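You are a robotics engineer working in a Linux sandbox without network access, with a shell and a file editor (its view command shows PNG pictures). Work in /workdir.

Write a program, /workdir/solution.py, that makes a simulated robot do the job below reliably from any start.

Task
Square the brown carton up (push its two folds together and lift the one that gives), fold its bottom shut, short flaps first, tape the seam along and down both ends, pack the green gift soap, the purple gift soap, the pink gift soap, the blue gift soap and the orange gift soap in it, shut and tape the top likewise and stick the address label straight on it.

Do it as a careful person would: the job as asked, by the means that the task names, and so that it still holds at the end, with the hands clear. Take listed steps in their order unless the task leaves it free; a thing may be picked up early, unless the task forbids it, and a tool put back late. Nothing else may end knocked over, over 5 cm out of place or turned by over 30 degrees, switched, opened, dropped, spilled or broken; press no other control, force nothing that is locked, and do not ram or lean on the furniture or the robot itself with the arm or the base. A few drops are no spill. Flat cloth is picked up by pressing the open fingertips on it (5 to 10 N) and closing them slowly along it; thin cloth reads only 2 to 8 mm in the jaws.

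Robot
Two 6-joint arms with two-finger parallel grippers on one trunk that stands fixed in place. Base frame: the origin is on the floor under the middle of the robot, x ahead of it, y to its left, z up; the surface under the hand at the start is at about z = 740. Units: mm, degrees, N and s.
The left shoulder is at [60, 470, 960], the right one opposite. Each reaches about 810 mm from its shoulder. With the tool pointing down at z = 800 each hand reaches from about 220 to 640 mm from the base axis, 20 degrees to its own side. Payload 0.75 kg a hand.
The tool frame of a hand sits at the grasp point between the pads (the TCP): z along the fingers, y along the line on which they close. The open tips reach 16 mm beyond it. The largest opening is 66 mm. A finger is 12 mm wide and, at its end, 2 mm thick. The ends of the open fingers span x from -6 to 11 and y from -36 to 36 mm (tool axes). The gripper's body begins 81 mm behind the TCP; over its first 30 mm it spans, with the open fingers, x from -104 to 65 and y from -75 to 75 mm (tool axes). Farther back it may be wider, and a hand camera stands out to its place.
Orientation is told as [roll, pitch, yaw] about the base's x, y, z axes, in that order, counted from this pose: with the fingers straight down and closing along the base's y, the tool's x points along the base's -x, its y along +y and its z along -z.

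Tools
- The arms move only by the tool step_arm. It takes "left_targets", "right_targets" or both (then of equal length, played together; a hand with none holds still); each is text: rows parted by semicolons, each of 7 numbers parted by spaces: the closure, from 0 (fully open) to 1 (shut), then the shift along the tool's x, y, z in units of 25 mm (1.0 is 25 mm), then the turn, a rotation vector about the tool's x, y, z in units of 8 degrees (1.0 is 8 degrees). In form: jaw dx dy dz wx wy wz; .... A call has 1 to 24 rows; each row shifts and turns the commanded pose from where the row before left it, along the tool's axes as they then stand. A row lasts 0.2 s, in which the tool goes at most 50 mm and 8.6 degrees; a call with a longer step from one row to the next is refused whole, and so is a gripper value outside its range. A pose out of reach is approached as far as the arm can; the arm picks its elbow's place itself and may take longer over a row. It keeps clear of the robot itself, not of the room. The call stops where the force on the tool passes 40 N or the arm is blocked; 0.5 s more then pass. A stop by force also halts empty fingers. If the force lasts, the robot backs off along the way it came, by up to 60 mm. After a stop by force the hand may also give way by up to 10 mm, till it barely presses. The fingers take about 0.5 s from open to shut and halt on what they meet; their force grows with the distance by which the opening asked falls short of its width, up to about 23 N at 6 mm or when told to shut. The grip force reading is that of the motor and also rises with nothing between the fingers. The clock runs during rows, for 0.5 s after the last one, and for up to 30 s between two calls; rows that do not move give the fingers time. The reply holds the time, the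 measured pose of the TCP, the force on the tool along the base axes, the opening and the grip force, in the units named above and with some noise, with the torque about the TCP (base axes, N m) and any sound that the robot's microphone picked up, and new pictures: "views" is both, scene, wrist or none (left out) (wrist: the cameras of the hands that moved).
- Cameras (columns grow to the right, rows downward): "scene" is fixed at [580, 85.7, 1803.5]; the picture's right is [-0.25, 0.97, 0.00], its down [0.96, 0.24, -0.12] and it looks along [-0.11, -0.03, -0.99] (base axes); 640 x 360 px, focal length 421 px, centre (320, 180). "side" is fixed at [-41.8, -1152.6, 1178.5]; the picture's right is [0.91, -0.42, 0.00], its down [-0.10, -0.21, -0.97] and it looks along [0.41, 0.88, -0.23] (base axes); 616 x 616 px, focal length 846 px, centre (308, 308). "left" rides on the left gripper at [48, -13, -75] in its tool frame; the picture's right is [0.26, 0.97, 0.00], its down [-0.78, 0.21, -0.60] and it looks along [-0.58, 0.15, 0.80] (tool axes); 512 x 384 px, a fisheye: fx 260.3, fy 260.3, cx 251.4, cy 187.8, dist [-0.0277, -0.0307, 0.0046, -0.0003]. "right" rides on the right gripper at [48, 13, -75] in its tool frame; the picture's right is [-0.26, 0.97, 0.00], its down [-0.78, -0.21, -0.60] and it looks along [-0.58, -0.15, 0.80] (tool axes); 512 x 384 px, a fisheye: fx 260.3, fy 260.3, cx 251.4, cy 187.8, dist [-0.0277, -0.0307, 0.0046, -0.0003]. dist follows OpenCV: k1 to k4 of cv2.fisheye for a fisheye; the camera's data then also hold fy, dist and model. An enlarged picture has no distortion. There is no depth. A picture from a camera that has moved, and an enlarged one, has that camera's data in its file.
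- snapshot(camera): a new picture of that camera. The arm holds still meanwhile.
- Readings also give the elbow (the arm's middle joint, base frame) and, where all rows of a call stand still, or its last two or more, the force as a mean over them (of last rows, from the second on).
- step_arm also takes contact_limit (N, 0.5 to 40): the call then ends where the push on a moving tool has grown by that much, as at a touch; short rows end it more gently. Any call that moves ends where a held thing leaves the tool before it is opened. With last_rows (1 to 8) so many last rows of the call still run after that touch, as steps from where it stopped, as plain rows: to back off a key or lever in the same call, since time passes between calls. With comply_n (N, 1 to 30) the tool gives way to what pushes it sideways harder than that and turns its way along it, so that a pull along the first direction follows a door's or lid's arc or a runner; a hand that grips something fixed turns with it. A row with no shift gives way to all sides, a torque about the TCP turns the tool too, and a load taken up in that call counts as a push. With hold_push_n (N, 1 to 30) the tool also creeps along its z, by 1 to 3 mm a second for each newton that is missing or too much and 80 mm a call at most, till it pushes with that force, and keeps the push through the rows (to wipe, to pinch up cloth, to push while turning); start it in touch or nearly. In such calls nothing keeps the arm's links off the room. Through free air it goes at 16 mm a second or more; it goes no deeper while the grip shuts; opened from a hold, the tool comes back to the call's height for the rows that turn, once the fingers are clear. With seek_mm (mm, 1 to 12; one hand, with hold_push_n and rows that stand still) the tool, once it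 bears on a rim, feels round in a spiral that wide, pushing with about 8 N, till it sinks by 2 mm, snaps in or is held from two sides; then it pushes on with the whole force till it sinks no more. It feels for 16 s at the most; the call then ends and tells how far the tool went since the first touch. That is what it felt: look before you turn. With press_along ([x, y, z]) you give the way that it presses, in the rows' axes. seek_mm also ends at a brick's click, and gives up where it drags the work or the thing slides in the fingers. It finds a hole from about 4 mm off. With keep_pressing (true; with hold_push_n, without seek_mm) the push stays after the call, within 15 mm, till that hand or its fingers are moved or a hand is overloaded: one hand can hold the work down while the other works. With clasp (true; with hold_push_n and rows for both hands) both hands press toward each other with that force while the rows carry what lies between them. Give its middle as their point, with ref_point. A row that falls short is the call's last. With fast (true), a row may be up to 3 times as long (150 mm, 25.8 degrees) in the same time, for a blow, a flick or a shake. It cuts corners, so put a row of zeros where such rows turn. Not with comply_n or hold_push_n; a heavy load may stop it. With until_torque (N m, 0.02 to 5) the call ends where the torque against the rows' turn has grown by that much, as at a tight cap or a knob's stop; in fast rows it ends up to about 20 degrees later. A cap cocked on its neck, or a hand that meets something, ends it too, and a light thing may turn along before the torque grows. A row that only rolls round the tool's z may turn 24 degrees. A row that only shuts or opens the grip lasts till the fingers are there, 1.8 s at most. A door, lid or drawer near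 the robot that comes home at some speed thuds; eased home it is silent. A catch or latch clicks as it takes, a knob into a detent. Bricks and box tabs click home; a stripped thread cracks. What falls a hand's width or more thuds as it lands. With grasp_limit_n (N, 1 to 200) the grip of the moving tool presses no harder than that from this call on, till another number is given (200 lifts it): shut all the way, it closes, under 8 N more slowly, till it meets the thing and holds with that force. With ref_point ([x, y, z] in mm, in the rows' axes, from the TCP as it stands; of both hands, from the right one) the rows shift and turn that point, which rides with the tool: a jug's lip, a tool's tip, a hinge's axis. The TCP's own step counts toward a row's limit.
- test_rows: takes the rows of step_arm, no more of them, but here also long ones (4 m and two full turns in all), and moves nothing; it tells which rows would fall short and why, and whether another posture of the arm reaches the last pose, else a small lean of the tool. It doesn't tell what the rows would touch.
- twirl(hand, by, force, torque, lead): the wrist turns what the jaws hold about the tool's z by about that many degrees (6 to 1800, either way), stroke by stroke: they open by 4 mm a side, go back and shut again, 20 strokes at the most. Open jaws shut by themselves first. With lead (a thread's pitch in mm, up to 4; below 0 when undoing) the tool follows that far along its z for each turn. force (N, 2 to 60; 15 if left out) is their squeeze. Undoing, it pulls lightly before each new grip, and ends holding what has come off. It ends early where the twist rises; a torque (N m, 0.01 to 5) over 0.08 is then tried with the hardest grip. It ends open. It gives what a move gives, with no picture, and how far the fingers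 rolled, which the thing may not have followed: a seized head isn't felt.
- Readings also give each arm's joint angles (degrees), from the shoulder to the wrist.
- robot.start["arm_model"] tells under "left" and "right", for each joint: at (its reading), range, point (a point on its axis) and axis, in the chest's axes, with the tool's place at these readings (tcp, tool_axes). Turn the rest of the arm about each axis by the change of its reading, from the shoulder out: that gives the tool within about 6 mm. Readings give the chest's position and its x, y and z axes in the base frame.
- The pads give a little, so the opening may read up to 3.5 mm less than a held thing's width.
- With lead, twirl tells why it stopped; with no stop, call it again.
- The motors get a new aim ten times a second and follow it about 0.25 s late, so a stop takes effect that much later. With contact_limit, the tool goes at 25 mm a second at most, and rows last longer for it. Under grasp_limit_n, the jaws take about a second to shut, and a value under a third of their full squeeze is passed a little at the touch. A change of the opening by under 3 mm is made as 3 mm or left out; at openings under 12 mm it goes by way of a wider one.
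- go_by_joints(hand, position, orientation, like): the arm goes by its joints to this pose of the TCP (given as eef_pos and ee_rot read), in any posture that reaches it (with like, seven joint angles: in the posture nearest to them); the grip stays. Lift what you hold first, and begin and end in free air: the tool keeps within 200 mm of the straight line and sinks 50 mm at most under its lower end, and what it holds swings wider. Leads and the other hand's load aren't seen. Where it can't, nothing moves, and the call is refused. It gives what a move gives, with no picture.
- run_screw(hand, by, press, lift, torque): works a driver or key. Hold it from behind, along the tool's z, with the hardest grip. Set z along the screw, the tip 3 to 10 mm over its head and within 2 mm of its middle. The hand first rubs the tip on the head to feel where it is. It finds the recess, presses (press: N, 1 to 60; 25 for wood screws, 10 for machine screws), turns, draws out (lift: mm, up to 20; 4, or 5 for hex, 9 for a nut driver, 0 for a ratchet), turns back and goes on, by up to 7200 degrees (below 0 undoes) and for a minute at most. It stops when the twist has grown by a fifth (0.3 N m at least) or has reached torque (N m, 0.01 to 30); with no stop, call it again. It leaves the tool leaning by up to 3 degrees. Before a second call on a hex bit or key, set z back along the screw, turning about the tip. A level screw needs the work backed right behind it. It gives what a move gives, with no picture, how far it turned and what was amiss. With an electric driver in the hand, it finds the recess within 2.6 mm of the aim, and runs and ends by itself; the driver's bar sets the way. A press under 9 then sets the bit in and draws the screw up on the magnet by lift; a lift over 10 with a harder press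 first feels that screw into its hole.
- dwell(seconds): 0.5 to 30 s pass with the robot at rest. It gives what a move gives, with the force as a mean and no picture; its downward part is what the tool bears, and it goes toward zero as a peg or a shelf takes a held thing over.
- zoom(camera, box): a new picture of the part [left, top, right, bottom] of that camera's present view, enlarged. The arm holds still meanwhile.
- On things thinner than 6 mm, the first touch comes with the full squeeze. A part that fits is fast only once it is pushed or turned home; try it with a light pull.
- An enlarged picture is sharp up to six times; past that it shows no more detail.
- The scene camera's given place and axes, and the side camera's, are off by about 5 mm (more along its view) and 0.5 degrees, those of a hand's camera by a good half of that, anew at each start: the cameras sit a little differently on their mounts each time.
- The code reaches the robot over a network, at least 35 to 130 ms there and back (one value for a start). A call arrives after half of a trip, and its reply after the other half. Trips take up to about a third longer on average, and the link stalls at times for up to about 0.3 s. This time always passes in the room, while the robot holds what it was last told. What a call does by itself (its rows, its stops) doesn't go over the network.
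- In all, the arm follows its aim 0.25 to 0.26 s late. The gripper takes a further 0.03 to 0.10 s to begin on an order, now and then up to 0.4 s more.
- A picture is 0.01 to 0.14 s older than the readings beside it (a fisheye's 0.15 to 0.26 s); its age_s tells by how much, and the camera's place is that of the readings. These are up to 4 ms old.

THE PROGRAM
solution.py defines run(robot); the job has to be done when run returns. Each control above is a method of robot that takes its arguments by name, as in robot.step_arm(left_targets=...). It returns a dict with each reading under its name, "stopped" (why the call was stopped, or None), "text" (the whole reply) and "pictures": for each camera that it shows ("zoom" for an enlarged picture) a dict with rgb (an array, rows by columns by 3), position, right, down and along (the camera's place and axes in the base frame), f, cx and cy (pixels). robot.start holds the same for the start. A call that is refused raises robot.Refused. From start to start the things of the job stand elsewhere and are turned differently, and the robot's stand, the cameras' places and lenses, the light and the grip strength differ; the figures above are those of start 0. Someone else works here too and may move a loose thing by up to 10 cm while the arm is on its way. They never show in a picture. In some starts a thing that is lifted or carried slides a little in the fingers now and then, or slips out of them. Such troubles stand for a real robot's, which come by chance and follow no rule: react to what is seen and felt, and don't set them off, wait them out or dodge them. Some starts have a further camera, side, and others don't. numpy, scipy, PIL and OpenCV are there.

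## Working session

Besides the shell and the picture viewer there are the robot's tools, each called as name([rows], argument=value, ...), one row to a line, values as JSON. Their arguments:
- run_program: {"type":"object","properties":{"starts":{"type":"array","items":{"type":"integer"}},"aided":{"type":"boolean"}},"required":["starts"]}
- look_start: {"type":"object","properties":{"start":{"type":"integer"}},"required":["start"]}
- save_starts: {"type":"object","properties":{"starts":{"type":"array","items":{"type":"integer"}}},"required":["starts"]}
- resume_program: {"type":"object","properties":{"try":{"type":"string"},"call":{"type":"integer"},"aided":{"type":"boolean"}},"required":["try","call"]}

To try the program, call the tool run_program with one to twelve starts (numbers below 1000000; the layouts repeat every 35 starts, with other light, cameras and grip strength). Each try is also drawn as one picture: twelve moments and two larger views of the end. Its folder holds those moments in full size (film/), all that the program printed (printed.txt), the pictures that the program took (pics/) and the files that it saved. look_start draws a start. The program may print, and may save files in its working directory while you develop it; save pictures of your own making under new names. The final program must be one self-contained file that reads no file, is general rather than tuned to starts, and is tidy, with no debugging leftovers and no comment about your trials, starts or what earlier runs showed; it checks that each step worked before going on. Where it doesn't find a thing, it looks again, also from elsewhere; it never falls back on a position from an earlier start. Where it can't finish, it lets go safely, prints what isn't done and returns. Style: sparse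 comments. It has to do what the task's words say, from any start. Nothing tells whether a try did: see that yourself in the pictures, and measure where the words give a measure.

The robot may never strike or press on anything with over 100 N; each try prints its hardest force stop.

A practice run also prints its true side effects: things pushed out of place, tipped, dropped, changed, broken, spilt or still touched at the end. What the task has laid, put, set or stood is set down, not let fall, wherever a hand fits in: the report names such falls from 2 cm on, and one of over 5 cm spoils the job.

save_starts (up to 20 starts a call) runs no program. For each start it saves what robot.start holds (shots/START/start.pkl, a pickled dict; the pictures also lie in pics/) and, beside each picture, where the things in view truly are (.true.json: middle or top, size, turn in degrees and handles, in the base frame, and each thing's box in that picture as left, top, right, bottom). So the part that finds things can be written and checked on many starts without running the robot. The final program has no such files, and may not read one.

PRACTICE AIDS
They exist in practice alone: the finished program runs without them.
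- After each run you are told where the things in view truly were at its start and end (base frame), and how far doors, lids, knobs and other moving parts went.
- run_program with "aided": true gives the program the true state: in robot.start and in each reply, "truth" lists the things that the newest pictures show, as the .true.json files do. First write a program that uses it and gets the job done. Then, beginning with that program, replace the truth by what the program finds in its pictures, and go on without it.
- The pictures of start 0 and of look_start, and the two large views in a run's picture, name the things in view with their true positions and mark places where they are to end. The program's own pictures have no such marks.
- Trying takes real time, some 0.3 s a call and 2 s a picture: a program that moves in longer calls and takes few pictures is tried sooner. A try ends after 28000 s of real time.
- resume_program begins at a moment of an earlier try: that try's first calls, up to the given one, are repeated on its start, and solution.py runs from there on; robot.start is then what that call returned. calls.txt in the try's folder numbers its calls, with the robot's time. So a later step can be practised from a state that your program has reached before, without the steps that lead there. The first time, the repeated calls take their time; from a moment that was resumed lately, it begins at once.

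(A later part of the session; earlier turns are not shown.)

```bash
cd /workdir && cat f/g_job.py
```

```text
# ----------------------------------------------------------------------------------------- the job

TRIES = 4


class Job:
    def __init__(self, robot):
        self.rig = Rig(robot)
        self.eye = Eye(self.rig)
        self.left, self.right = self.rig.arms
        self.carton = self.ledge = self.pinch = None
        self.inside_without = {}

    def steps(self):
        return [("find the things", self.survey), ("square the carton", self.square),
                ("stand it bottom up", self.stand_up), ("fold the bottom's short flaps", self.fold_short_flaps),
                ("fold the bottom's long flaps", self.fold_long_flaps), ("tape the bottom", self.tape),
                ("turn the carton over", self.turn_over), ("move it to the soaps", lambda: self.drag(self.packing_place, 90)),
                ("break its flaps in", self.break_in),
                *((f"pack the {colour} soap", lambda colour=colour: self.pack(colour)) for colour in WRAPPERS),
                ("spread its flaps", self.spread),
                ("move it back", lambda: self.drag(self.taping_place, self.taping_angle)), ("fold the top", self.fold_top),
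                ("tape the top", self.tape), ("stick the label on", self.stick_label)]

    def attempt(self, step):
        """After trouble: let go, see how the carton has been left, and try again."""
        for failures in range(TRIES):
            try:
                if failures and self.carton:
                    self.look(*self.possible_states(), corner=12, flaps=28)
                return step()
            except Trouble as trouble:
                for arm in self.rig.arms:
                    arm.let_go()
                if failures == TRIES - 1:
                    raise
                print("Trying again:", trouble)

    def possible_states(self):
        box = self.carton
        if box.stance == LYING:
            return [box, *(Carton(LYING, box.top, box.angle, corner) for corner in (2, 25, 50, 75, 95)),
                    Carton(ON_FLAPS, self.taping_place, self.taping_angle)]
        rolled = [Carton(stance, self.turning_place, 90) for stance in (ON_END, STANDING) if stance != box.stance]
        return [box, *rolled, *(box.folded(short, short, left, right) for short, left, right in (
            (0, 0, 0), (50, 0, -25), (90, 0, 0), (85, 50, -25), (85, 52, 52), (90, 90, 90)))]

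    def look(self, *expected, corner=0, flaps=0):
        """Find the carton in one of the expected states, from which its corner and flaps may differ that far."""
        def fits(edges):
            for guess in expected:
                moved = guess.fitted(edges, 130, 35)[0]
                for start, shift, part in ((guess, 20, 1), (guess, 8, .25), (moved, 8, 1)):
                    carton, score = start.fitted(edges, shift, shift / 2, part * corner, part * np.array(flaps))
                    yield score * np.interp(norm(carton.top - guess.top), (15, 45), (1, .82)), carton

        def finder(picture):
            score, carton = max(fits(Edges(picture, expected[0].middle)), key=lambda fit: fit[0])
            return carton if score > .23 else None

        expected = expected or [self.carton]
        self.rig.carton = expected[0]
        self.rig.tuck()
        self.carton = self.rig.carton = self.eye.find("the carton", finder, expected[0].middle, 480)
        return self.carton

    def survey(self):
        for arm in self.rig.arms:
            drawn_in = arm.q + vec(0, -12, 12, 0, 0, 0)
            arm.jump(drawn_in, drawn_in)
        self.rig.tuck()
        self.eye.survey()
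        self.label = self.find_label(vec(390, -420, LABEL_TOP), 200)
        self.soaps = self.find_soaps()
        self.right_bound = self.label.at(80, 198)[1]
        self.left_bound = self.soap_corners()[:, 1].min()
        self.look(Carton(LYING, (420, (self.right_bound + self.left_bound) / 2 + 60), 0, 2))
        self.edge, self.rig.card = find_bounds(self.eye.overview(), self.carton)
        self.gun_home = self.find_gun()
        ahead, beside_gun = max(self.edge + 102, 385), self.right_bound + 215
        before_card = np.clip(self.rig.card.middle[0] - 220, max(self.edge + 102, 366), ahead)
        self.taping_place = vec(before_card, max(self.right_bound + 137, .7 * self.right_bound + 83, -105), TABLE)
        self.taping_angle = bearing(self.taping_place - self.right.shoulder)
        self.turning_place = vec(ahead, max(beside_gun, min(35, self.left_bound - 205)), TABLE)
        self.packing_place = vec(ahead, min(max(beside_gun, 35), self.left_bound - 98), TABLE)

    def soap_corners(self):
        return np.array([soap.at(a, b) for soap in self.soaps.values() for a in (-39, 39) for b in (-25, 25)])

    def find_label(self, near, span, angle=0):
        return self.eye.find("the label", lambda picture: find_label(picture, near, span, angle), near, 2 * span + 170)

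    def find_gun(self):
        near = self.label.at(50, 120, -40)
        return self.eye.find("the tape gun", lambda picture: find_gun(picture, near), near, 380)

    def find_soaps(self):
        """All the soaps, by the colours of their wrappers."""
        def finder(picture):
            soaps = find_soaps(picture, near, 310)
            return len(soaps) == len(WRAPPERS) and (soaps, picture)

        near = vec(490, 350, SOAP_TOP)
        soaps, picture = self.eye.find("one of the soaps", finder, near, 620)
        likenesses = np.array([likeness(picture, soap) for soap in soaps])
        if likenesses.max(axis=1).min() < .1:
            picture = self.eye.from_hand(np.mean([soap.middle for soap in soaps], axis=0))
            likenesses += [likeness(picture, soap) for soap in soaps]
        _, order = linear_sum_assignment(-likenesses.T)
        return {colour: soaps[index] for colour, index in zip(WRAPPERS, order)}

    # ------------------------------------------------------------------------------------ squaring

    def square(self):
        if self.carton.corner > 72:
            return
        for _ in range(3):
            flat, goal = self.carton, self.squaring_place()
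            if flat.corner > 20 or max(norm(flat.at(u, 0, 0) - goal.at(u, 0, 0)) for u in (-260, 110)) < 7:
                break
            self.slide(flat, goal)
            self.look(goal)
        self.pin()
        flat = self.look()
        self.lift_fold(flat)
        self.unpin(flat)
        if self.look(Carton(LYING, flat.top, flat.angle, 88), flat, corner=20).corner < 72:
            raise Trouble("the carton is not square")

    def squaring_place(self):
        """As clear as may be of the card, the robot's deck, the tape board and the soaps."""
        def crowding(flat):
            along, across = ((soaps - flat.top) @ axis for axis in (flat.u, flat.n))
            beyond = card.ahead(flat.corners).max()
            gaps = (-.3 * (beyond + 3), -2 * (beyond - 9),
                    flat.at(-22, -121, 0)[0] - max(330, self.edge + 16),
                    flat.at(-271, -91, 0)[1] - self.right_bound - 24,
                    along[np.abs(across) < 150].min(initial=160) / 2 - 80)
            return -np.minimum(gaps, 0).sum()

        card, soaps = self.rig.card, self.soap_corners()
        return min((Carton(LYING, (x, self.right_bound + y), angle, 2) for angle in (0, card.angle / 2, card.angle)
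                    for x in np.arange(max(470, self.edge + 140), 415, -2) for y in (300, 295, 305, 310)), key=crowding)

    def slide(self, flat, goal):
        """Move the flat carton with a fingertip of each hand pressed on it; one end may lie up on a board."""
        def pose(arm, part):
            along = 85 if arm is self.left else -225
            at = flat.at(along, across, 12) * (1 - part) + goal.at(along, across, 12) * part
            return To(at, aim(bearing(at - arm.shoulder), 77), 1)

        across = np.clip(390 - flat.top[0], -35, 35)
        for arm in self.rig.arms:
            arm.approach(pose(arm, 0).by(UP * 12), pose(arm, 1), back=UP * 100)
        self.rig.move({arm: [pose(arm, 0).pushing(-6 * UP)] for arm in self.rig.arms}, speed=20)
        for part in np.linspace(0, 1, 6):
            self.rig.move({arm: [pose(arm, part).by(UP * max(arm.at[2] - TABLE - 15, 0))] for arm in self.rig.arms}, speed=40)
        for _ in range(2):
            self.rig.move({arm: [To(arm.goal.at + level(pose(arm, 1).at - arm.at, 0)), To()] for arm in self.rig.arms})
        self.rig.move({arm: [To(arm.at + UP * 8, push=ZERO), To(arm.at + UP * 110)] for arm in self.rig.arms}, speed=70)

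    def pin(self):
        """Hold the lowest wall down by the narrow ledge of its flap that the flap above leaves bare.

        The hand leans back as far as the robot's deck allows, or the rising flaps would meet it.
        """
        flat, arm, ledge = self.carton, self.left, self.ledge
        force = 2 * flat.n - 13 * UP

        def pose(across, z, rot):
            return To(level(flat.at(-22, across, 0), z), rot, 1)

        rots = [aim(flat.angle + azimuth, dip, 90) for dip in range(41, 55) for azimuth in (6, 12, 18)]
        rots = [rot for rot in rots if norm(arm.wrist(pose(-117, TABLE, rot))) < REACH] or rots
        arm.travel(*(pose(across, TABLE + up, aim(flat.angle + 8, 46, 90)) for across, up in ((-115, 150), (-125, 0))))
        behind, pinning = (arm.first_allowed(pose(across, TABLE + 3, rot).pushing(push) for rot in rots).rot
                           for across, push in ((-126, ZERO), (-117, force)))
        if ledge is None:
            arm.go(pose(-100, TABLE + 23, pinning))
            ledge = arm.feel(22) - 8
            arm.shift(UP * 12, speed=40)
        arm.go(pose(-126, ledge + 18, behind), speed=60)
        arm.go(pose(-125, ledge + 3, behind), speed=20)
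        arm.move(pose(-116, ledge + 3, pinning), pose(-113, ledge - 1.5, pinning), speed=15, spin=10)
        arm.press(force)
        if not -2.4 < arm.at[2] - ledge < 3:
            raise Trouble("the finger missed the ledge")
        arm.busy, self.ledge = True, ledge

    def lift_fold(self, flat):
        """Hook a finger under the far fold and take it over, well past upright, as it springs back."""
        arm, other = self.right, self.left
        arm.tip = vec(0, -33, 16)
        off_tape_roll = np.interp((self.gun_home.at(*HUB) - flat.at(-351, -91, 0))[0], (50, 95), (62, 88))

        def pose(along, up, dip=60):
            azimuth = flat.angle + np.interp(up, (25, 90), (off_tape_roll, 88))
            return To(flat.at(along, -91, up), frame(aim(azimuth, dip)[:, 2], UP), 0)

        def over(angle):
            radius, dip = np.interp(angle, (85, 120), (146, 130)), np.interp(angle, (90, 135), (60, 46))
            return pose(-110 - radius * cos(angle), 2 + radius * sin(angle), dip)

        arm.approach(pose(-271, 18), over(90), over(140), back=UP * 120)
        for along in (-271, -279, -264):
            arm.go(pose(along, 18), speed=30)
            height = arm.feel(26) - TABLE + 1.5
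            if height < 9:
                break
            arm.move(pose(along, 22), speed=30)
        else:
            raise Trouble("there is no bare table beside the carton")
        arm.go(pose(along, height + 4), pose(along, height), speed=15)
        arm.move(pose(-255, height), To(push=3 * flat.u), speed=15)
        pinning, pinned, angles = other.force[2], other.at[2], np.linspace(12, 138, 10)
        for angle in angles:
            arm.move(over(angle - 7), over(angle), speed=40)
            if other.force[2] < pinning - 10 or abs(other.at[2] - pinned) > 2.6:
                arm.move(*(over(back).pushing(ZERO) for back in angles[angles <= angle][::-1]))
                raise Trouble("the carton is caught or has slipped from under the finger")
        self.rig.wait(12)
        arm.move(*(over(angle).pushing(ZERO) for angle in np.arange(128, 75, -10)), speed=70)
        arm.shift(UP * 70 - flat.u * 20)
        arm.empty()

    def unpin(self, flat):
        """The flap's edge may have wedged itself between the fingertips."""
        arm = self.left
        arm.shift(UP * 7, speed=40)
        arm.grip(.78)
        arm.shift(UP * 10 - flat.n * 5, UP * 35 - flat.n * 5, UP * 70 - flat.n * 25)
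        arm.busy = False

    def stand_up(self):
        """Take the lying carton by its upper flap and stand it at the taping place, bottom up."""
        tube, arm = self.carton, self.left
        if tube.stance != LYING:
            return
        goal = Carton(ON_FLAPS, self.taping_place, self.taping_angle)
        arm.tip = ZERO
        grip = To(level(tube.middle, TABLE + 152) + tube.u * 55 - tube.n * 98, aim(tube.angle - 22, 0, 90), 0)
        carried = [tube.tumbled(tube.middle + (goal.top - tube.middle) * t ** 2,
                                rot_z((goal.angle - tube.angle) * t ** 2) @ turn(tube.u, 90 * t), 24)(grip).shut()
                   for t in np.linspace(0, 1, 13)]
        back = -grip.rot[:, 2]
        arm.approach(grip.by(back * 50 + UP * 26), grip, *carried, back=UP * 60)
        arm.go(grip.by(back * 28 + UP * 22), grip.by(back * 12 + UP * 4), grip, speed=50)
        arm.grip(1, rows=5)
        if not 1 < arm.gap < 8:
            raise Trouble("the flap is not in the jaws")
        arm.load = .09
        arm.go(*carried)
        arm.move(carried[-1].by(-UP * 24), speed=20)
        arm.empty()
        arm.grip(.4)
        arm.shift(UP * 75)
        self.look(goal, corner=12, flaps=6)

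    # ------------------------------------------------------------------------- folding the bottom

    def fold_short_flaps(self):
        """Both at once, so that the light carton stays put, and far past level, as they spring back."""
        self.put_back()
        box = self.carton
        across = max(20, (norm((box.top - self.right.shoulder)[:2]) - 500) / 3)

        def pose(arm, angle, off=3):
            inward, length = arm.side * box.u, np.interp(angle, (40, 100, 150), (52, 44, 40))
            at = box.at(-arm.side * 111, across, -6) + flap_point(inward, angle, length, off)
            if arm is self.right:
                slant = tan(15) * box.n + tan(np.interp(angle, (0, 80, 150), (3, 8, 0))) * inward
            else:
                slant = tan(10) * box.n + tan(np.interp(angle, (0, 90, 150), (25, 20, 2))) * inward
            return To(at, frame(slant - UP, box.u), 1)

        angles = np.linspace(0, 150, 11)
        for arm in self.rig.arms:
            arm.approach(pose(arm, 0, 30), pose(arm, 60), pose(arm, 150), back=UP * 55 - box.u * arm.side * 20)
        self.rig.follow({arm: [pose(arm, angle) for angle in angles] for arm in self.rig.arms})
        self.rig.wait(6)
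        self.rig.move({arm: [pose(arm, angle).pushing(ZERO) for angle in (140, 120, 100, 80, 60)]
                       + [pose(arm, 60).by(UP * 80 - box.u * arm.side * 15)] for arm in self.rig.arms})
        if self.look(box.folded(90, 90, 0, 0), corner=6, flaps=(40, 40, 8, 8)).flaps[:2].min() < 50:
            raise Trouble("a short flap stands up")

    def on_long_flap(self, arm, angle, along=20, off=3):
        box, length = self.carton, np.interp(angle, (30, 85), (58, 48))
        at = box.at(along, -arm.side * SHORT, -2) + flap_point(arm.side * box.n, angle, length, off)
        return To(at, aim(box.angle + (30 if arm is self.right else 225), 38), 1)

    def fold_long_flaps(self):
        self.put_back()
        box, pose = self.carton, self.on_long_flap
        for arm in self.rig.arms:
            arm.approach(pose(arm, 0, off=25), pose(arm, 85), back=UP * 70 - arm.side * (box.n + box.u) * 20)
        self.rig.follow({arm: [pose(arm, angle) for angle in np.linspace(-5, 85, 9)[1:]] for arm in self.rig.arms})
        self.leave_long_flaps()

    def leave_long_flaps(self):
        """After a while, so that they take a set."""
        box, pose = self.carton, self.on_long_flap
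        self.rig.wait(5)
        self.rig.move({arm: [pose(arm, angle).pushing(ZERO) for angle in (80, 60, 40)]
                       + [pose(arm, 40).by(UP * 55 - arm.side * (box.n + box.u) * 25)] for arm in self.rig.arms})
        outcomes = [box.folded(85, 85, *long) for long in ((52, 52), (52, -12), (-12, 52))]
        if self.look(*outcomes, flaps=(0, 0, 25, 25)).flaps[2:].min() < 35:
            raise Trouble("a long flap stands up")

    def brace(self):
        """Where the left hand holds the shut carton, beside the seam."""
        return To(self.carton.at(10, 58, 0), aim(self.carton.angle + 215, 48), 1)

    # -------------------------------------------------------------------------------------- taping

    def tape(self):
        """What one strip has left bare gets another strip over it."""
        ends = set()
        for _ in range(3):
            self.put_back()
            lying = self.free_gun()
            self.hold_shut()
            gun = self.take_gun(lying)
            try:
                self.run_tape(gun, ends)
            finally:
                self.put_gun(gun)
            box = self.look(self.carton.folded(90, 90, 90, 90))
            if len(ends) == 2 and taped_part(self.eye.close_up(box.top, 300), box) > .93:
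                return
        raise Trouble("the tape does not cover the seam and its ends")

    def free_gun(self):
        """A gun that has fallen too near the feeder or the carton to be taken is slid back by its hub."""
        gun, arm = self.find_gun(), self.right
        astray = gun.at(42, 0) - self.gun_home.at(42, 8)
        if abs(astray[0]) < 35 and abs(astray[1]) < 16:
            return gun
        arm.empty()
        hub = To(level(gun.at(*HUB), HUB_TOP + 5), aim(90, 68, 180), .25)
        arm.approach(hub, hub.by(-astray), back=UP * 120)
        arm.go(To(level(hub.at, arm.feel(20) + 1.5)), speed=15)
        arm.grip(1, rows=4)
        self.rig.follow({arm: [To(arm.goal.at - astray * part) for part in (.5, 1)]}, most=6)
        arm.move(To(jaw=.25, push=ZERO), To(), To())
        arm.shift(UP * 120)
        self.rig.tuck()
        return self.find_gun()

    def hold_shut(self):
        box, arm = self.carton, self.left

        def pose(up):
            return To(box.at(92, 0, up), aim(box.angle - 90, 48), 0)

        arm.approach(pose(70), pose(0), back=UP * 20)
        self.rig.follow({arm: [pose(up) for up in (45, 30, 15, 5)]}, tries=2)
        arm.hold_down(pose(0), 18)
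        arm.busy = True
        if arm.at[2] > box.top[2] + 14:
            raise Trouble("the flaps do not go down")

    def take_gun(self, gun):
        """A light grip lets the gun's head sink until its handle bears on the hand; then the grip tightens."""
        arm = self.right
        arm.tip = ZERO
        off_feeder = np.interp((gun.at(44, 0) - self.label.at(44, 0))[1], (99, 111, 117), (16, 4, 1))
        grip = To(gun.at(42, 0, -6), turn(heading(gun.angle), -off_feeder) @ aim(gun.angle, 72, 180), .4)
        arm.approach(grip.by(UP * 70), grip, back=UP * 70)
        seen = refined(self.eye.glance(arm), gun, HANDLE, 12, 3)
        if not seen:
            raise Trouble("the gun's handle is not under the hand")
        grip, gun = gun.carrying(grip, seen), seen
        arm.go(grip.by(UP * 43), speed=50)
        arm.lower(grip.by(UP * 3))
        arm.go(grip, speed=25)
        arm.grip(1, rows=8, grasp_limit_n=12)
        if not 15 < arm.gap < 34:
            raise Trouble("the gun's handle is not in the jaws")
        arm.load = .4
        arm.move(*(To(gun.at(226 - 184 * cos(angle), 0, 184 * sin(angle) - 6)) for angle in (12, 24, 36)), speed=60)
        arm.shift(UP * 15, speed=60)
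        arm.grip(1, rows=5, grasp_limit_n=200)
        arm.shift(UP * 80)
        if not 15 < arm.gap < 27:
            raise Trouble("the gun slipped")
        arm.busy = True
        return Gun(arm, self.eye, self.carton)

    def run_tape(self, gun, ends):
        """Up one end, along the seam and down the other end; `ends` gathers those that have taken the tape."""
        box, other, brace = self.carton, self.left, self.brace()
        gun.bring()
        laid, cuts = gun.stroke(FIRST_END, -46, -2, 0 if FIRST_END in ends else 2), gun.cuts
        gun.over_first_edge()
        if not gun.stroke(SEAM, -91, 30, 3):
            raise Trouble("the tape does not stick to the flaps")
        if laid and gun.cuts == cuts:
            ends.add(FIRST_END)
        other.move(To(push=ZERO), To(box.at(105, 20, 45)), To(jaw=1))
        other.glide([other.posture(brace.by(box.u * 40 + box.n * 12 + UP * 45), brace)])
        other.go(brace.by(UP * 20))
        other.hold_down(brace, 19)
        cuts, laid = gun.cuts, gun.stroke(SEAM, 30, 103, 2)
        gun.over_last_edge()
        whole = laid and gun.cuts == cuts
        if gun.stroke(LAST_END, -16, -60, 0 if LAST_END in ends else 2) and whole:
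            ends.add(LAST_END)
        gun.cut()

    def put_gun(self, gun):
        arm, other, home = self.right, self.left, self.gun_home

        def pose(angle):
            return To(home.at(220 - 182 * cos(angle), 9, 184 * sin(angle) - 7), aim(home.angle, 72, 180))

        if arm.gap < 15:
            raise Trouble("the gun slipped")
        other.shift(UP * 40, UP * 60)
        other.busy = False
        self.rig.tuck(other)
        with suppress(Trouble):
            gun.leave()
        arm.tip = ZERO
        gun.carry(pose(0).by(UP * 220), pose(0))
        arm.go(pose(31).by(UP * 25))
        arm.move(pose(31), pose(27), speed=30)
        arm.grip(1, grasp_limit_n=9)
        arm.load = .2
        arm.move(*map(pose, (21, 14, 7, 0)), speed=30)
        arm.load = 0
        arm.grip(.45, rows=4, grasp_limit_n=200)
        arm.shift(UP * 30 - arm.rot[:, 2] * 60, UP * 80)
        arm.empty()
        arm.busy = False
```

```bash
cd /workdir && cat f/c_pic.py f/d_fit.py f/e_see.py
```

```text
# ---------------------------------------------------------------------------------------- pictures

class Picture:
    def __init__(self, data, error=np.zeros(6)):
        self.rgb = np.asarray(data["rgb"])
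        self.place = vec(*data["position"]) + error[:3]
        self.axes = np.array([data[name] for name in ("right", "down", "along")], float) @ turn(error[3:]).T
        self.focal, self.centre = data["f"], vec(data["cx"], data["cy"])

    def pixel(self, points):
        local = (points - self.place) @ self.axes.T
        return self.centre + self.focal * local[..., :2] / np.maximum(local[..., 2:], 1)

    def scale(self, point):
        """Pixels to the millimetre."""
        return self.focal / ((point - self.place) @ self.axes[2])

    def point(self, pixels, z):
        rays = (pixels - self.centre) / self.focal @ self.axes[:2] + self.axes[2]
        return self.place + rays * (z - self.place[2]) / rays[..., 2:]

    def colours(self, points):
        return cv2.remap(self.rgb, np.float32(self.pixel(points)), None, cv2.INTER_LINEAR,
                         borderMode=cv2.BORDER_REPLICATE).astype(np.float32)


def grid(centre, angle, half_length, half_width, step):
    """Level points round `centre`: rows follow each other along `angle`, columns to the left of it."""
    along, across = (np.arange(-half, half + step / 2, step)[:, None] for half in (half_length, half_width))
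    return centre + (along * heading(angle))[:, None] + across * heading(angle + 90)


def polygon(corners, shape):
    mask = np.zeros(shape, np.uint8)
    cv2.fillConvexPoly(mask, cv2.convexHull(np.round(corners * 16).astype(np.int32)), 255, cv2.LINE_AA, 4)
    return mask.astype(np.float32) / 255


class Eye:
    """The scene camera. It is tied to the arms by the fingertips that it has seen."""

    SPREAD = np.r_[[6] * 3, [.5] * 3, [1.3, .4, .4, 3, 1.7, 3] * 2]
    SHOWN = ((67, 51, 69, -72, 81, 73), (76, 47, 87, -99, 52, 85), (61, 42, 98, 26, -32, 27),
             (41, 58, 64, -102, -71, 18), (29, 35, 101, -81, -53, 47))

    def __init__(self, rig):
        self.rig, self.error = rig, np.zeros(6)
        self.whole = rig.robot.start["pictures"]["scene"]
        self.sights = []

    def overview(self):
        return Picture(self.rig.call("snapshot", camera="scene")["pictures"]["scene"], self.error)

    def zoom(self, point, span):
        whole = Picture(self.whole, self.error)
        size = vec(*whole.rgb.shape[1::-1])
        half = size / 2 * min(span * whole.scale(point) / size[1], 1)
        middle = np.clip(whole.pixel(point), half, size - half)
        box = [int(value) for value in (*middle - half, *middle + half)]
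        return self.rig.call("zoom", camera="scene", box=box)["pictures"]["zoom"]

    def close_up(self, point, span):
        return Picture(self.zoom(point, span), self.error)

    def glance(self, arm):
        """A picture of what lies before a hand's fingers."""
        data = self.rig.call("zoom", camera=arm.name, box=[56, 0, 456, 300])["pictures"]["zoom"]
        (tcp, rot, _), (read_tcp, read_rot, _) = arm.forward(arm.q), arm.forward(arm.q - arm.zero)
        place, twist = vec(*data["position"]), rot @ read_rot.T
        return Picture(data, np.r_[tcp + twist @ (place - read_tcp) - place, turn_between(np.eye(3), twist)])

    def from_hand(self, point):
        arm = min(self.rig.arms, key=lambda arm: norm(point - arm.shoulder) + 1000 * arm.busy)
        rot = aim(bearing(point - arm.shoulder), 86)
        arm.empty()
        arm.travel(To(point + rot @ vec(130, 0, -160), rot, 0))
        arm.grip(0, rows=1)
        picture = self.glance(arm)
        self.rig.tuck(arm)
        return picture

    def find(self, name, finder, point, span):
        """What `finder` makes of a picture of a place; failing that, of a wider one, then of one from a hand."""
        for view in (lambda: self.close_up(point, span), lambda: self.close_up(point, 1.5 * span),
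                     lambda: self.from_hand(point)):
            found = finder(view())
            if found:
                return found
        raise Trouble(f"{name} was not found")

    def survey(self):
        def tied(arm):
            return sum(sight[0] is arm for sight in self.sights) >= 3

        for arm in self.rig.arms:
            for q in () if tied(arm) else self.SHOWN:
                self.show(arm, q)
            self.rig.tuck(arm)
            if not tied(arm):
                raise Trouble(f"the scene camera did not see the {arm.name} fingers")

    def show(self, arm, q):
        arm.row = arm.row._replace(jaw=0)
        arm.glide(arm.route(vec(*q)))
        arm.grip(0, rows=1)
        data = self.zoom(arm.at, 190)
        pixels = find_fingertips(Picture(data, self.error), *arm.forward(arm.q)[:2])
        if pixels is not None:
            self.sights.append((arm, arm.q, data, pixels))
            self.refit()

    def refit(self):
        def misfit(errors):
            self.error, self.rig.left.zero, self.rig.right.zero = np.split(errors * self.SPREAD, 3)
            misses = []
            for arm, q, data, pixels in self.sights:
                tcp, rot, _ = arm.forward(q)
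                picture = Picture(data, self.error)
                first, second = (picture.pixel(tcp + OPEN_TIPS @ rot.T) - pixels) / picture.scale(tcp)
                misses += [*(first + second) / 2, *(first - second)]
            return np.r_[errors, 2.5 * np.arcsinh(np.array(misses) / 2.5)]

        misfit(least_squares(misfit, np.zeros(18)).x)


OPEN_TIPS = np.array([(2.7, -34, 13.3), (2.7, 34, 13.3)])


def find_fingertips(picture, tcp, rot):
    """The pixels of the open fingers' two tips, dark against wood or card."""
    scale = picture.scale(tcp)
    half, span, play = (int(mm * scale) for mm in (30, 45, 4))
    warmth = picture.rgb @ np.float32([1, 0, -.8])
    places, matches = picture.pixel(tcp + OPEN_TIPS @ rot.T), []
    for side, tip, place in zip((-1, 1), OPEN_TIPS, places):
        def finger(length, grow):
            sections = ((grow, 5, -1, 1), (-length, 5 + .35 * length, .07 * length - 1, .48 * length + 1))
            corners = [(a * (x + grow), side * y, z) for z, x, inside, outside in sections
                       for a in (-1, 1) for y in (inside - grow, outside + grow)]
            return polygon(picture.pixel(tcp + (tip + corners) @ rot.T) - place + half, (2 * half + 1,) * 2)

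        inner, outer = finger(16, 0), finger(16, 3) * (1 - finger(40, 0))
        patch = cv2.getRectSubPix(warmth, (2 * (half + span) + 1,) * 2, tuple(place))
        low, high = np.percentile(patch, [3, 80])
        behind = np.clip((patch - low) / (high - low) * 4 - 1.5, 0, 1).astype(np.float32)
        matches.append(cv2.matchTemplate(behind, outer / outer.sum() - inner / inner.sum(), cv2.TM_CCORR))
    both = sum(cv2.dilate(match, np.ones((2 * play + 1,) * 2)) for match in matches)
    near = polygon(cv2.minMaxLoc(both)[3] + (play + 1) * vec((-1, -1), (-1, 1), (1, -1), (1, 1)), both.shape)
    peaks = [cv2.minMaxLoc(match * near) for match in matches]
    if min(peak[1] for peak in peaks) > .55:
        return places + np.array([peak[3] for peak in peaks]) - span


# --------------------------------------------------------------------------- shapes seen in pictures

class Edges:
    """How strongly, and which way, edges run in a picture; shapes made of quadrangles are fitted to it."""

    def __init__(self, picture, near):
        self.picture, self.scale = picture, picture.scale(near)
        tones = np.log(cv2.GaussianBlur(picture.rgb.astype(np.float32), (0, 0), max(.7 * self.scale, .7)) + 12)
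        tones += 1.5 * (tones - tones.mean(axis=2, keepdims=True))
        down, right = np.gradient(tones, axis=(0, 1))
        strength = (right ** 2 + down ** 2).sum(axis=2)
        field = np.dstack([(down ** 2 - right ** 2).sum(axis=2), -2 * (right * down).sum(axis=2)])
        self.field = field / (strength + 8 * np.median(strength))[..., None]

    def visible(self, quads):
        """Sample places on the edges that nothing hides: the corners between which they lie, and where."""
        corners = quads.reshape(-1, 3)
        ends = np.roll(np.arange(len(corners)).reshape(-1, 4), -1, axis=1).ravel()
        counts = (norm(corners[ends] - corners, axis=1) / 8).astype(int) + 1
        first = np.repeat(np.arange(len(corners)), counts)
        part = np.concatenate([(np.arange(count) + .5) / count for count in counts])[:, None]
        points = corners[first] + (corners[ends[first]] - corners[first]) * part
        rays = self.picture.place - points
        rays /= norm(rays, axis=1, keepdims=True)
        seen = ~np.tril(norm(points[:, None] - points, axis=2) < 3.5, -1).any(axis=1)
        for origin, one, _, other in quads:
            sides = np.broadcast_to(np.column_stack([one - origin, other - origin]), (len(points), 3, 2))
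            hit = np.linalg.solve(np.dstack([sides, 1e-6 - rays]), (points - origin)[..., None])[..., 0]
            seen &= (np.abs(hit[:, :2] - .5).max(axis=1) > .495) | (hit[:, 2] < 2.5)
        return first[seen], ends[first][seen], part[seen]

    def scores(self, quads, samples, field):
        first, second, part = samples
        pixels = self.picture.pixel(quads.reshape(len(quads), -1, 3)).astype(np.float32)
        x, y = (pixels[:, second] - pixels[:, first]).transpose(2, 0, 1)
        found = cv2.remap(field, pixels[:, first] + np.dstack([x, y]) * part.astype(np.float32), None, cv2.INTER_LINEAR)
        return ((x * x - y * y) * found[..., 0] + 2 * x * y * found[..., 1]) / (x * x + y * y + 4)

    def fit(self, shape, guess, span, lever):
        """The state within `span` of `guess` in which `shape` fits best, and how well (up to 1).

        `lever` tells how many millimetres the edges move for each unit of the state.
        """
        random = np.random.default_rng(0)
        count = int(np.clip(np.prod(np.maximum(span * lever / 2.5, 1)[:4]), 300, 40000))
        states, best = guess + span * random.uniform(-1, 1, (count, len(guess))), guess
        for blur in (5, 4, 3, 3, 2, 2, 1.5, 1.5, 1, 1, 1, 1):
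            samples = self.visible(shape(best[None])[0])
            field = cv2.GaussianBlur(self.field, (0, 0), blur * self.scale)
            scores = np.concatenate([self.scores(shape(some), samples, field).mean(axis=1)
                                     for some in np.array_split(states, len(states) // 300)])
            order = np.argsort(-scores * (1 - .1 * (((states - guess) / (span + 1e-6)) ** 2).mean(axis=1)))
            elite, best = states[order[:10 + int(10 * blur)]], states[order[:4]].mean(axis=0)
            best = best if blur < 2 else elite[0]
            steps = random.normal(size=(500, len(guess))) * random.uniform(0, blur, (500, 1)) / lever
            states = np.vstack([elite, np.clip(np.resize(elite, steps.shape) + steps, guess - span, guess + span)])
        return best, scores[order[0]]


def placed(points, states):
    """Points of a shape in the base frame, for states that begin with x, y and a turn."""
    x, y, angle = states[:, :3, None, None].transpose(1, 0, 2, 3)
    along, across, z = np.moveaxis(points, -1, 0)
    return np.stack([x + along * cos(angle) - across * sin(angle), y + along * sin(angle) + across * cos(angle),
                     z + 0 * x], axis=-1)


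def prism(outline, bottom, top):
    return [[(*a, bottom), (*b, bottom), (*b, top), (*a, top)] for a, b in zip(outline, np.roll(outline, -1, axis=0))]


def block(length, width, bottom, top):
    """The shape of a block's top and sides; with no height, of a sheet."""
    ring = np.array([(-1, -1), (1, -1), (1, 1), (-1, 1)]) * vec(length, width) / 2
    quads = [[(*corner, top) for corner in ring]] + (prism(ring, bottom, top) if top > bottom else [])
    return lambda states: placed(np.array(quads), states)


def drooping_label(z):
    """The shape of the label round the place where it is pinched, at this height."""
    held = np.array([(-5, -13, z), (32, -13, z + 8), (106, -13, z - 11)])
    free = held + (-2, 74, -18)
    quads = np.array([[held[i], held[i + 1], free[i + 1], free[i]] for i in (0, 1)])
    return lambda states: placed(quads, states)


LYING, ON_FLAPS, ON_END, STANDING = "lying", "on its flaps", "on its end", "standing"
LONG, SHORT, DEEP, FLAP, TAPE = 111.5, 76.5, 48, 75, 48


class Carton:
    """Where the carton is and how it is folded. On the table, `u` runs along it and `n` across it.

    Its state is x, y, the bearing of n, the angle between its walls, and how far the upper flaps at
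    +u, -u, +n and -n are folded in. A lying carton is placed by the middle of its lowest wall.
    """

    LEVER = vec(1, 1, 2, 1.8, 1, 1, 1, 1)

    def __init__(self, stance, place, angle, corner=90, flaps=(0, 0, 0, 0)):
        self.stance, self.angle, self.corner, self.flaps = stance, angle, corner, vec(*flaps)
        self.state = vec(place[0], place[1], angle, corner, *flaps)
        self.taped = all(self.flaps == 90)
        self.n, self.u = heading(angle), heading(angle + 90)
        self.height = {LYING: 0, ON_FLAPS: 2 * DEEP + FLAP - 2, ON_END: 2 * LONG, STANDING: 2 * DEEP - 1}[stance]
        self.top = level(place, TABLE + self.height)
        self.corners = self.panels(self.state[None]).reshape(-1, 3)
        self.middle = self.corners.reshape(4, 12, 3)[:, :4].mean(axis=(0, 1))

    def at(self, along, across, up):
        return self.top + self.u * along + self.n * across + UP * up

    def moved(self, place, angle):
        return Carton(self.stance, place, angle, self.corner, self.flaps)

    def is_near(self, other):
        return norm(self.top - other.top) < 22 and abs(self.angle - other.angle) < 10

    def folded(self, *flaps):
        return Carton(self.stance, self.top, self.angle, self.corner, flaps)

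    def panels(self, states):
        count, quads = len(states), []
        lower = np.full(count, 0 if self.stance in (LYING, ON_FLAPS) else 90)
        for upper, (out, depth, half, hinge) in zip(states[:, 4:].T, (
                (vec(1, 0, 0), LONG, SHORT, DEEP - 5), (vec(-1, 0, 0), LONG, SHORT, DEEP - 5),
                (vec(0, 1, 0), SHORT, LONG, DEEP - 1), (vec(0, -1, 0), SHORT, LONG, DEEP - 1))):
            side, foot = np.cross(UP, out), np.tile(out * (depth - 1), (count, 1))
            quads.append([foot + side * a * (half - 1) + UP * b * hinge for a, b in ((-1, -1), (1, -1), (1, 1), (-1, 1))])
            for way, angle in ((UP, upper[:, None]), (-UP, lower[:, None])):
                bare = FLAP - TAPE / 2 * (self.taped and half == LONG and way is UP)
                root, flap = foot + way * hinge, bare * (way * cos(angle) - out * sin(angle))
                quads.append([root + side * a * (half - 4) + b * flap for a, b in ((-1, 0), (1, 0), (1, 1), (-1, 1))])
        u, n, h = np.array(quads).transpose(3, 2, 0, 1)
        corner = states[:, 3, None, None]
        if self.stance == LYING:
            n = n + SHORT - 1
            points = h, u - n * cos(corner), TABLE + 3 + n * sin(corner) + np.minimum(n, 4) * cos(corner)
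        elif self.stance == ON_END:
            points = n, -h, TABLE + LONG + u
        else:
            points = n * sin(corner), u - n * cos(corner), self.top[2] - DEEP + 1 + h
        return placed(np.stack(points, axis=-1), states)

    def tumbled(self, place, rot, gap):
        """A function that takes a pose along as the carton is turned by `rot` and held `gap` above `place`."""
        middle = level(place, TABLE + gap - ((self.corners - self.middle) @ rot.T)[:, 2].min())
        return lambda pose: pose._replace(at=middle + rot @ (pose.at - self.middle), rot=rot @ pose.rot)

    def roof(self, points, clearance=35):
        """How high a hand must stay over these places."""
        local, corners = ((p - self.top) @ np.array([self.u, self.n]).T for p in (points, self.corners))
        outside = np.maximum(corners.min(axis=0) - local, local - corners.max(axis=0)).max(axis=1)
        return np.where(outside < clearance, self.corners[:, 2].max() + .63 * clearance, 0)

    def fitted(self, edges, shift, swing, corner=0, flaps=0):
        span = np.r_[shift, shift, swing, corner, np.ones(4) * flaps * (not self.taped)]
        state, score = edges.fit(self.panels, self.state, span, self.LEVER)
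        return Carton(self.stance, state, state[2], state[3], state[4:].round()), score


# ------------------------------------------------------------------------------ things on the table

LABEL_TOP, HANDLE_HEIGHT, HUB_TOP, SOAP_TOP = 824, 778, 807, 779
HUB = (122, 29)                                             # from the middle of the gun's handle
WRAPPERS = {"green": 85, "purple": 295, "pink": 345, "blue": 220, "orange": 22}


def mean_over(image, step, angle, along, across):
    """At each cell of a grid, the image's mean over a turned rectangle that is given from that cell."""
    half = int(norm([np.abs(along).max(), np.abs(across).max()]) / step) + 1
    corners = np.array([rot_z(angle) @ vec(a, b, 0) for a in along for b in across])[:, 1::-1]
    kernel = polygon(corners / step + half, (2 * half + 1,) * 2)
    return cv2.filter2D(image, -1, kernel / kernel.sum())


def lighter_than_around(image, step, angle, parts, length, width):
    around = [mean_over(image, step, angle, along, across) for s in (-1, 1) for along, across in (
        (s * vec(length / 2 + 3, length / 2 + 10), vec(-.4, .4) * width),
        (vec(-.45, .45) * length, s * vec(width / 2 + 3, width / 2 + 10)))]
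    inside = [mean_over(image, step, angle, vec(*part), vec(-.4, .4) * width) for part in parts]
    return np.min(inside, axis=0) - np.mean(around, axis=0) - np.std(around, axis=0)


SOAP = block(77, 49, SOAP_TOP - 28, SOAP_TOP - 1)
HANDLE = block(129, 21, HANDLE_HEIGHT - 15, HANDLE_HEIGHT + 15)


def refined(picture, thing, shape, shift=8, swing=10, least=.25):
    guess = vec(*thing.middle[:2], thing.angle)
    state, score = Edges(picture, thing.middle).fit(shape, guess, vec(shift, shift, swing), vec(1, 1, .7))
    return Thing(level(state, thing.middle[2]), state[2]) if score > least else None


def find_label(picture, near, span, angle=0):
    """The white label, within `span` of a place and with its length within 20 degrees of `angle`."""
    points, angles = grid(near, 0, span + 80, span + 80, 3), angle + np.arange(-20, 21, 5)
    white = np.log(picture.colours(points)[..., 2] + 30)
    contrast = np.array([lighter_than_around(white, 3, a, ((-50, 0), (0, 50)), 114, 76) for a in angles])
    contrast[:, norm(points - near, axis=2) > span] = 0
    which, *cell = np.unravel_index(contrast.argmax(), contrast.shape)
    if contrast.max() > .15:
        return refined(picture, Thing(points[tuple(cell)], angles[which]), block(114, 76, near[2], near[2]))


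def find_gun(picture, near):
    """The lying tape gun: the middle of its red handle, and the way from there along it to the roller."""
    points = grid(level(near, HANDLE_HEIGHT), 0, 280, 200, 2)
    red, green, blue = picture.colours(points).transpose(2, 0, 1)
    mask = ((green < .6 * red) & (green - blue < .22 * (red - blue)) & (red > 35)).astype(np.uint8)
    mask = cv2.morphologyEx(cv2.morphologyEx(mask, cv2.MORPH_CLOSE, np.ones((2, 2))), cv2.MORPH_OPEN, np.ones((3, 3)))
    handles, hubs = [], []
    for contour in cv2.findContours(mask, cv2.RETR_EXTERNAL, cv2.CHAIN_APPROX_SIMPLE)[0]:
        (column, row), sides, _ = cv2.minAreaRect(contour)
        middle, (width, length) = points[0, 0] + 2 * vec(row, column, 0), 2 * np.sort(sides)
        if 105 < length < 165 and 14 < width < 52:
            handles.append(middle)
        elif 58 < width and length < 88:
            hubs.append(picture.point(picture.pixel(middle), HUB_TOP))
    for handle, hub in product(handles, hubs):
        if 108 < norm((hub - handle)[:2]) < 145:
            gun = Thing(handle, bearing(hub - handle) - bearing(HUB))
            return refined(picture, gun, HANDLE, 6, 2)


def find_soaps(picture, near, span):
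    """Soaps, by their two bare ends, which are lighter than what lies round them."""
    points, angles = grid(level(near, SOAP_TOP), 0, span, span, 3), np.arange(0, 180, 7.5)
    light = np.log(picture.colours(points)[..., 1] + 20)
    contrast = np.array([lighter_than_around(light, 3, a, ((-36, -26), (26, 36)), 78, 50) for a in angles])
    soaps = []
    while contrast.max() > .15:
        which, *cell = np.unravel_index(contrast.argmax(), contrast.shape)
        soap = Thing(points[tuple(cell)], angles[which])
        contrast[:, norm(points - soap.middle, axis=2) < 50] = 0
        soaps.append(refined(picture, soap, SOAP, least=.42))
    return [soap for soap in soaps if soap]


def likeness(picture, soap):
    """How much of each wrapper's hue the soap's band shows; glare makes all of them small."""
    rgb = picture.colours(grid(soap.middle, soap.angle, 19, 20, 2))
    hue, saturation, _ = cv2.cvtColor(rgb, cv2.COLOR_RGB2HSV).reshape(-1, 3).T
    return np.array([np.mean(saturation * np.exp(-(wrap(hue - other) / 30) ** 2)) for other in WRAPPERS.values()])


def taped_part(picture, carton):
    """How much of the seam is covered by the tape, which is more orange or shinier than the card beside it."""
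    tones = np.log(picture.colours(grid(carton.top, carton.angle + 90, 100, 60, 2)) + 10)
    contrasts = [np.median(half[:, 21:30], axis=1) - np.median(half[:, :13], axis=1) for half in (tones, tones[:, ::-1])]
    return np.mean(norm(contrasts, axis=2).max(axis=0) > .11)


def find_bounds(picture, carton):
    """How far ahead the table begins, and the foot of the card that stands behind the carton."""
    middle = level(vec(470, carton.at(-75, 0, 0)[1]), TABLE)
    points = grid(middle, 0, 300, 420, 2)
    red, _, blue = cv2.blur(picture.colours(points), (7, 3)).transpose(2, 0, 1)
    x, on_carton = points[:, 0, 0], norm(points - carton.top, axis=2) < 80
    warm = red - blue > .72 * np.median((red - blue)[on_carton])
    grey = 1 - blue / (red + 1) < .72 * np.median((1 - blue / (red + 1))[on_carton])
    grey &= (x > carton.top[0] + 60)[:, None]
    grey[-1] = True
    foot, beside = x[grey.argmax(axis=0)][130:-130], points[0, 130:-130, 1] - middle[1]
    lines = np.array(list(product(x, np.arange(-15, 16))))
    near = np.maximum(4 - np.abs(lines[:, :1] - tan(lines[:, 1:]) * beside - foot), 0)
    ahead, angle = lines[(near * (foot < x[-1])).sum(axis=1).argmax()]
    return np.median(x[warm.argmax(axis=0)]), Thing(vec(ahead, middle[1], TABLE), angle)
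```

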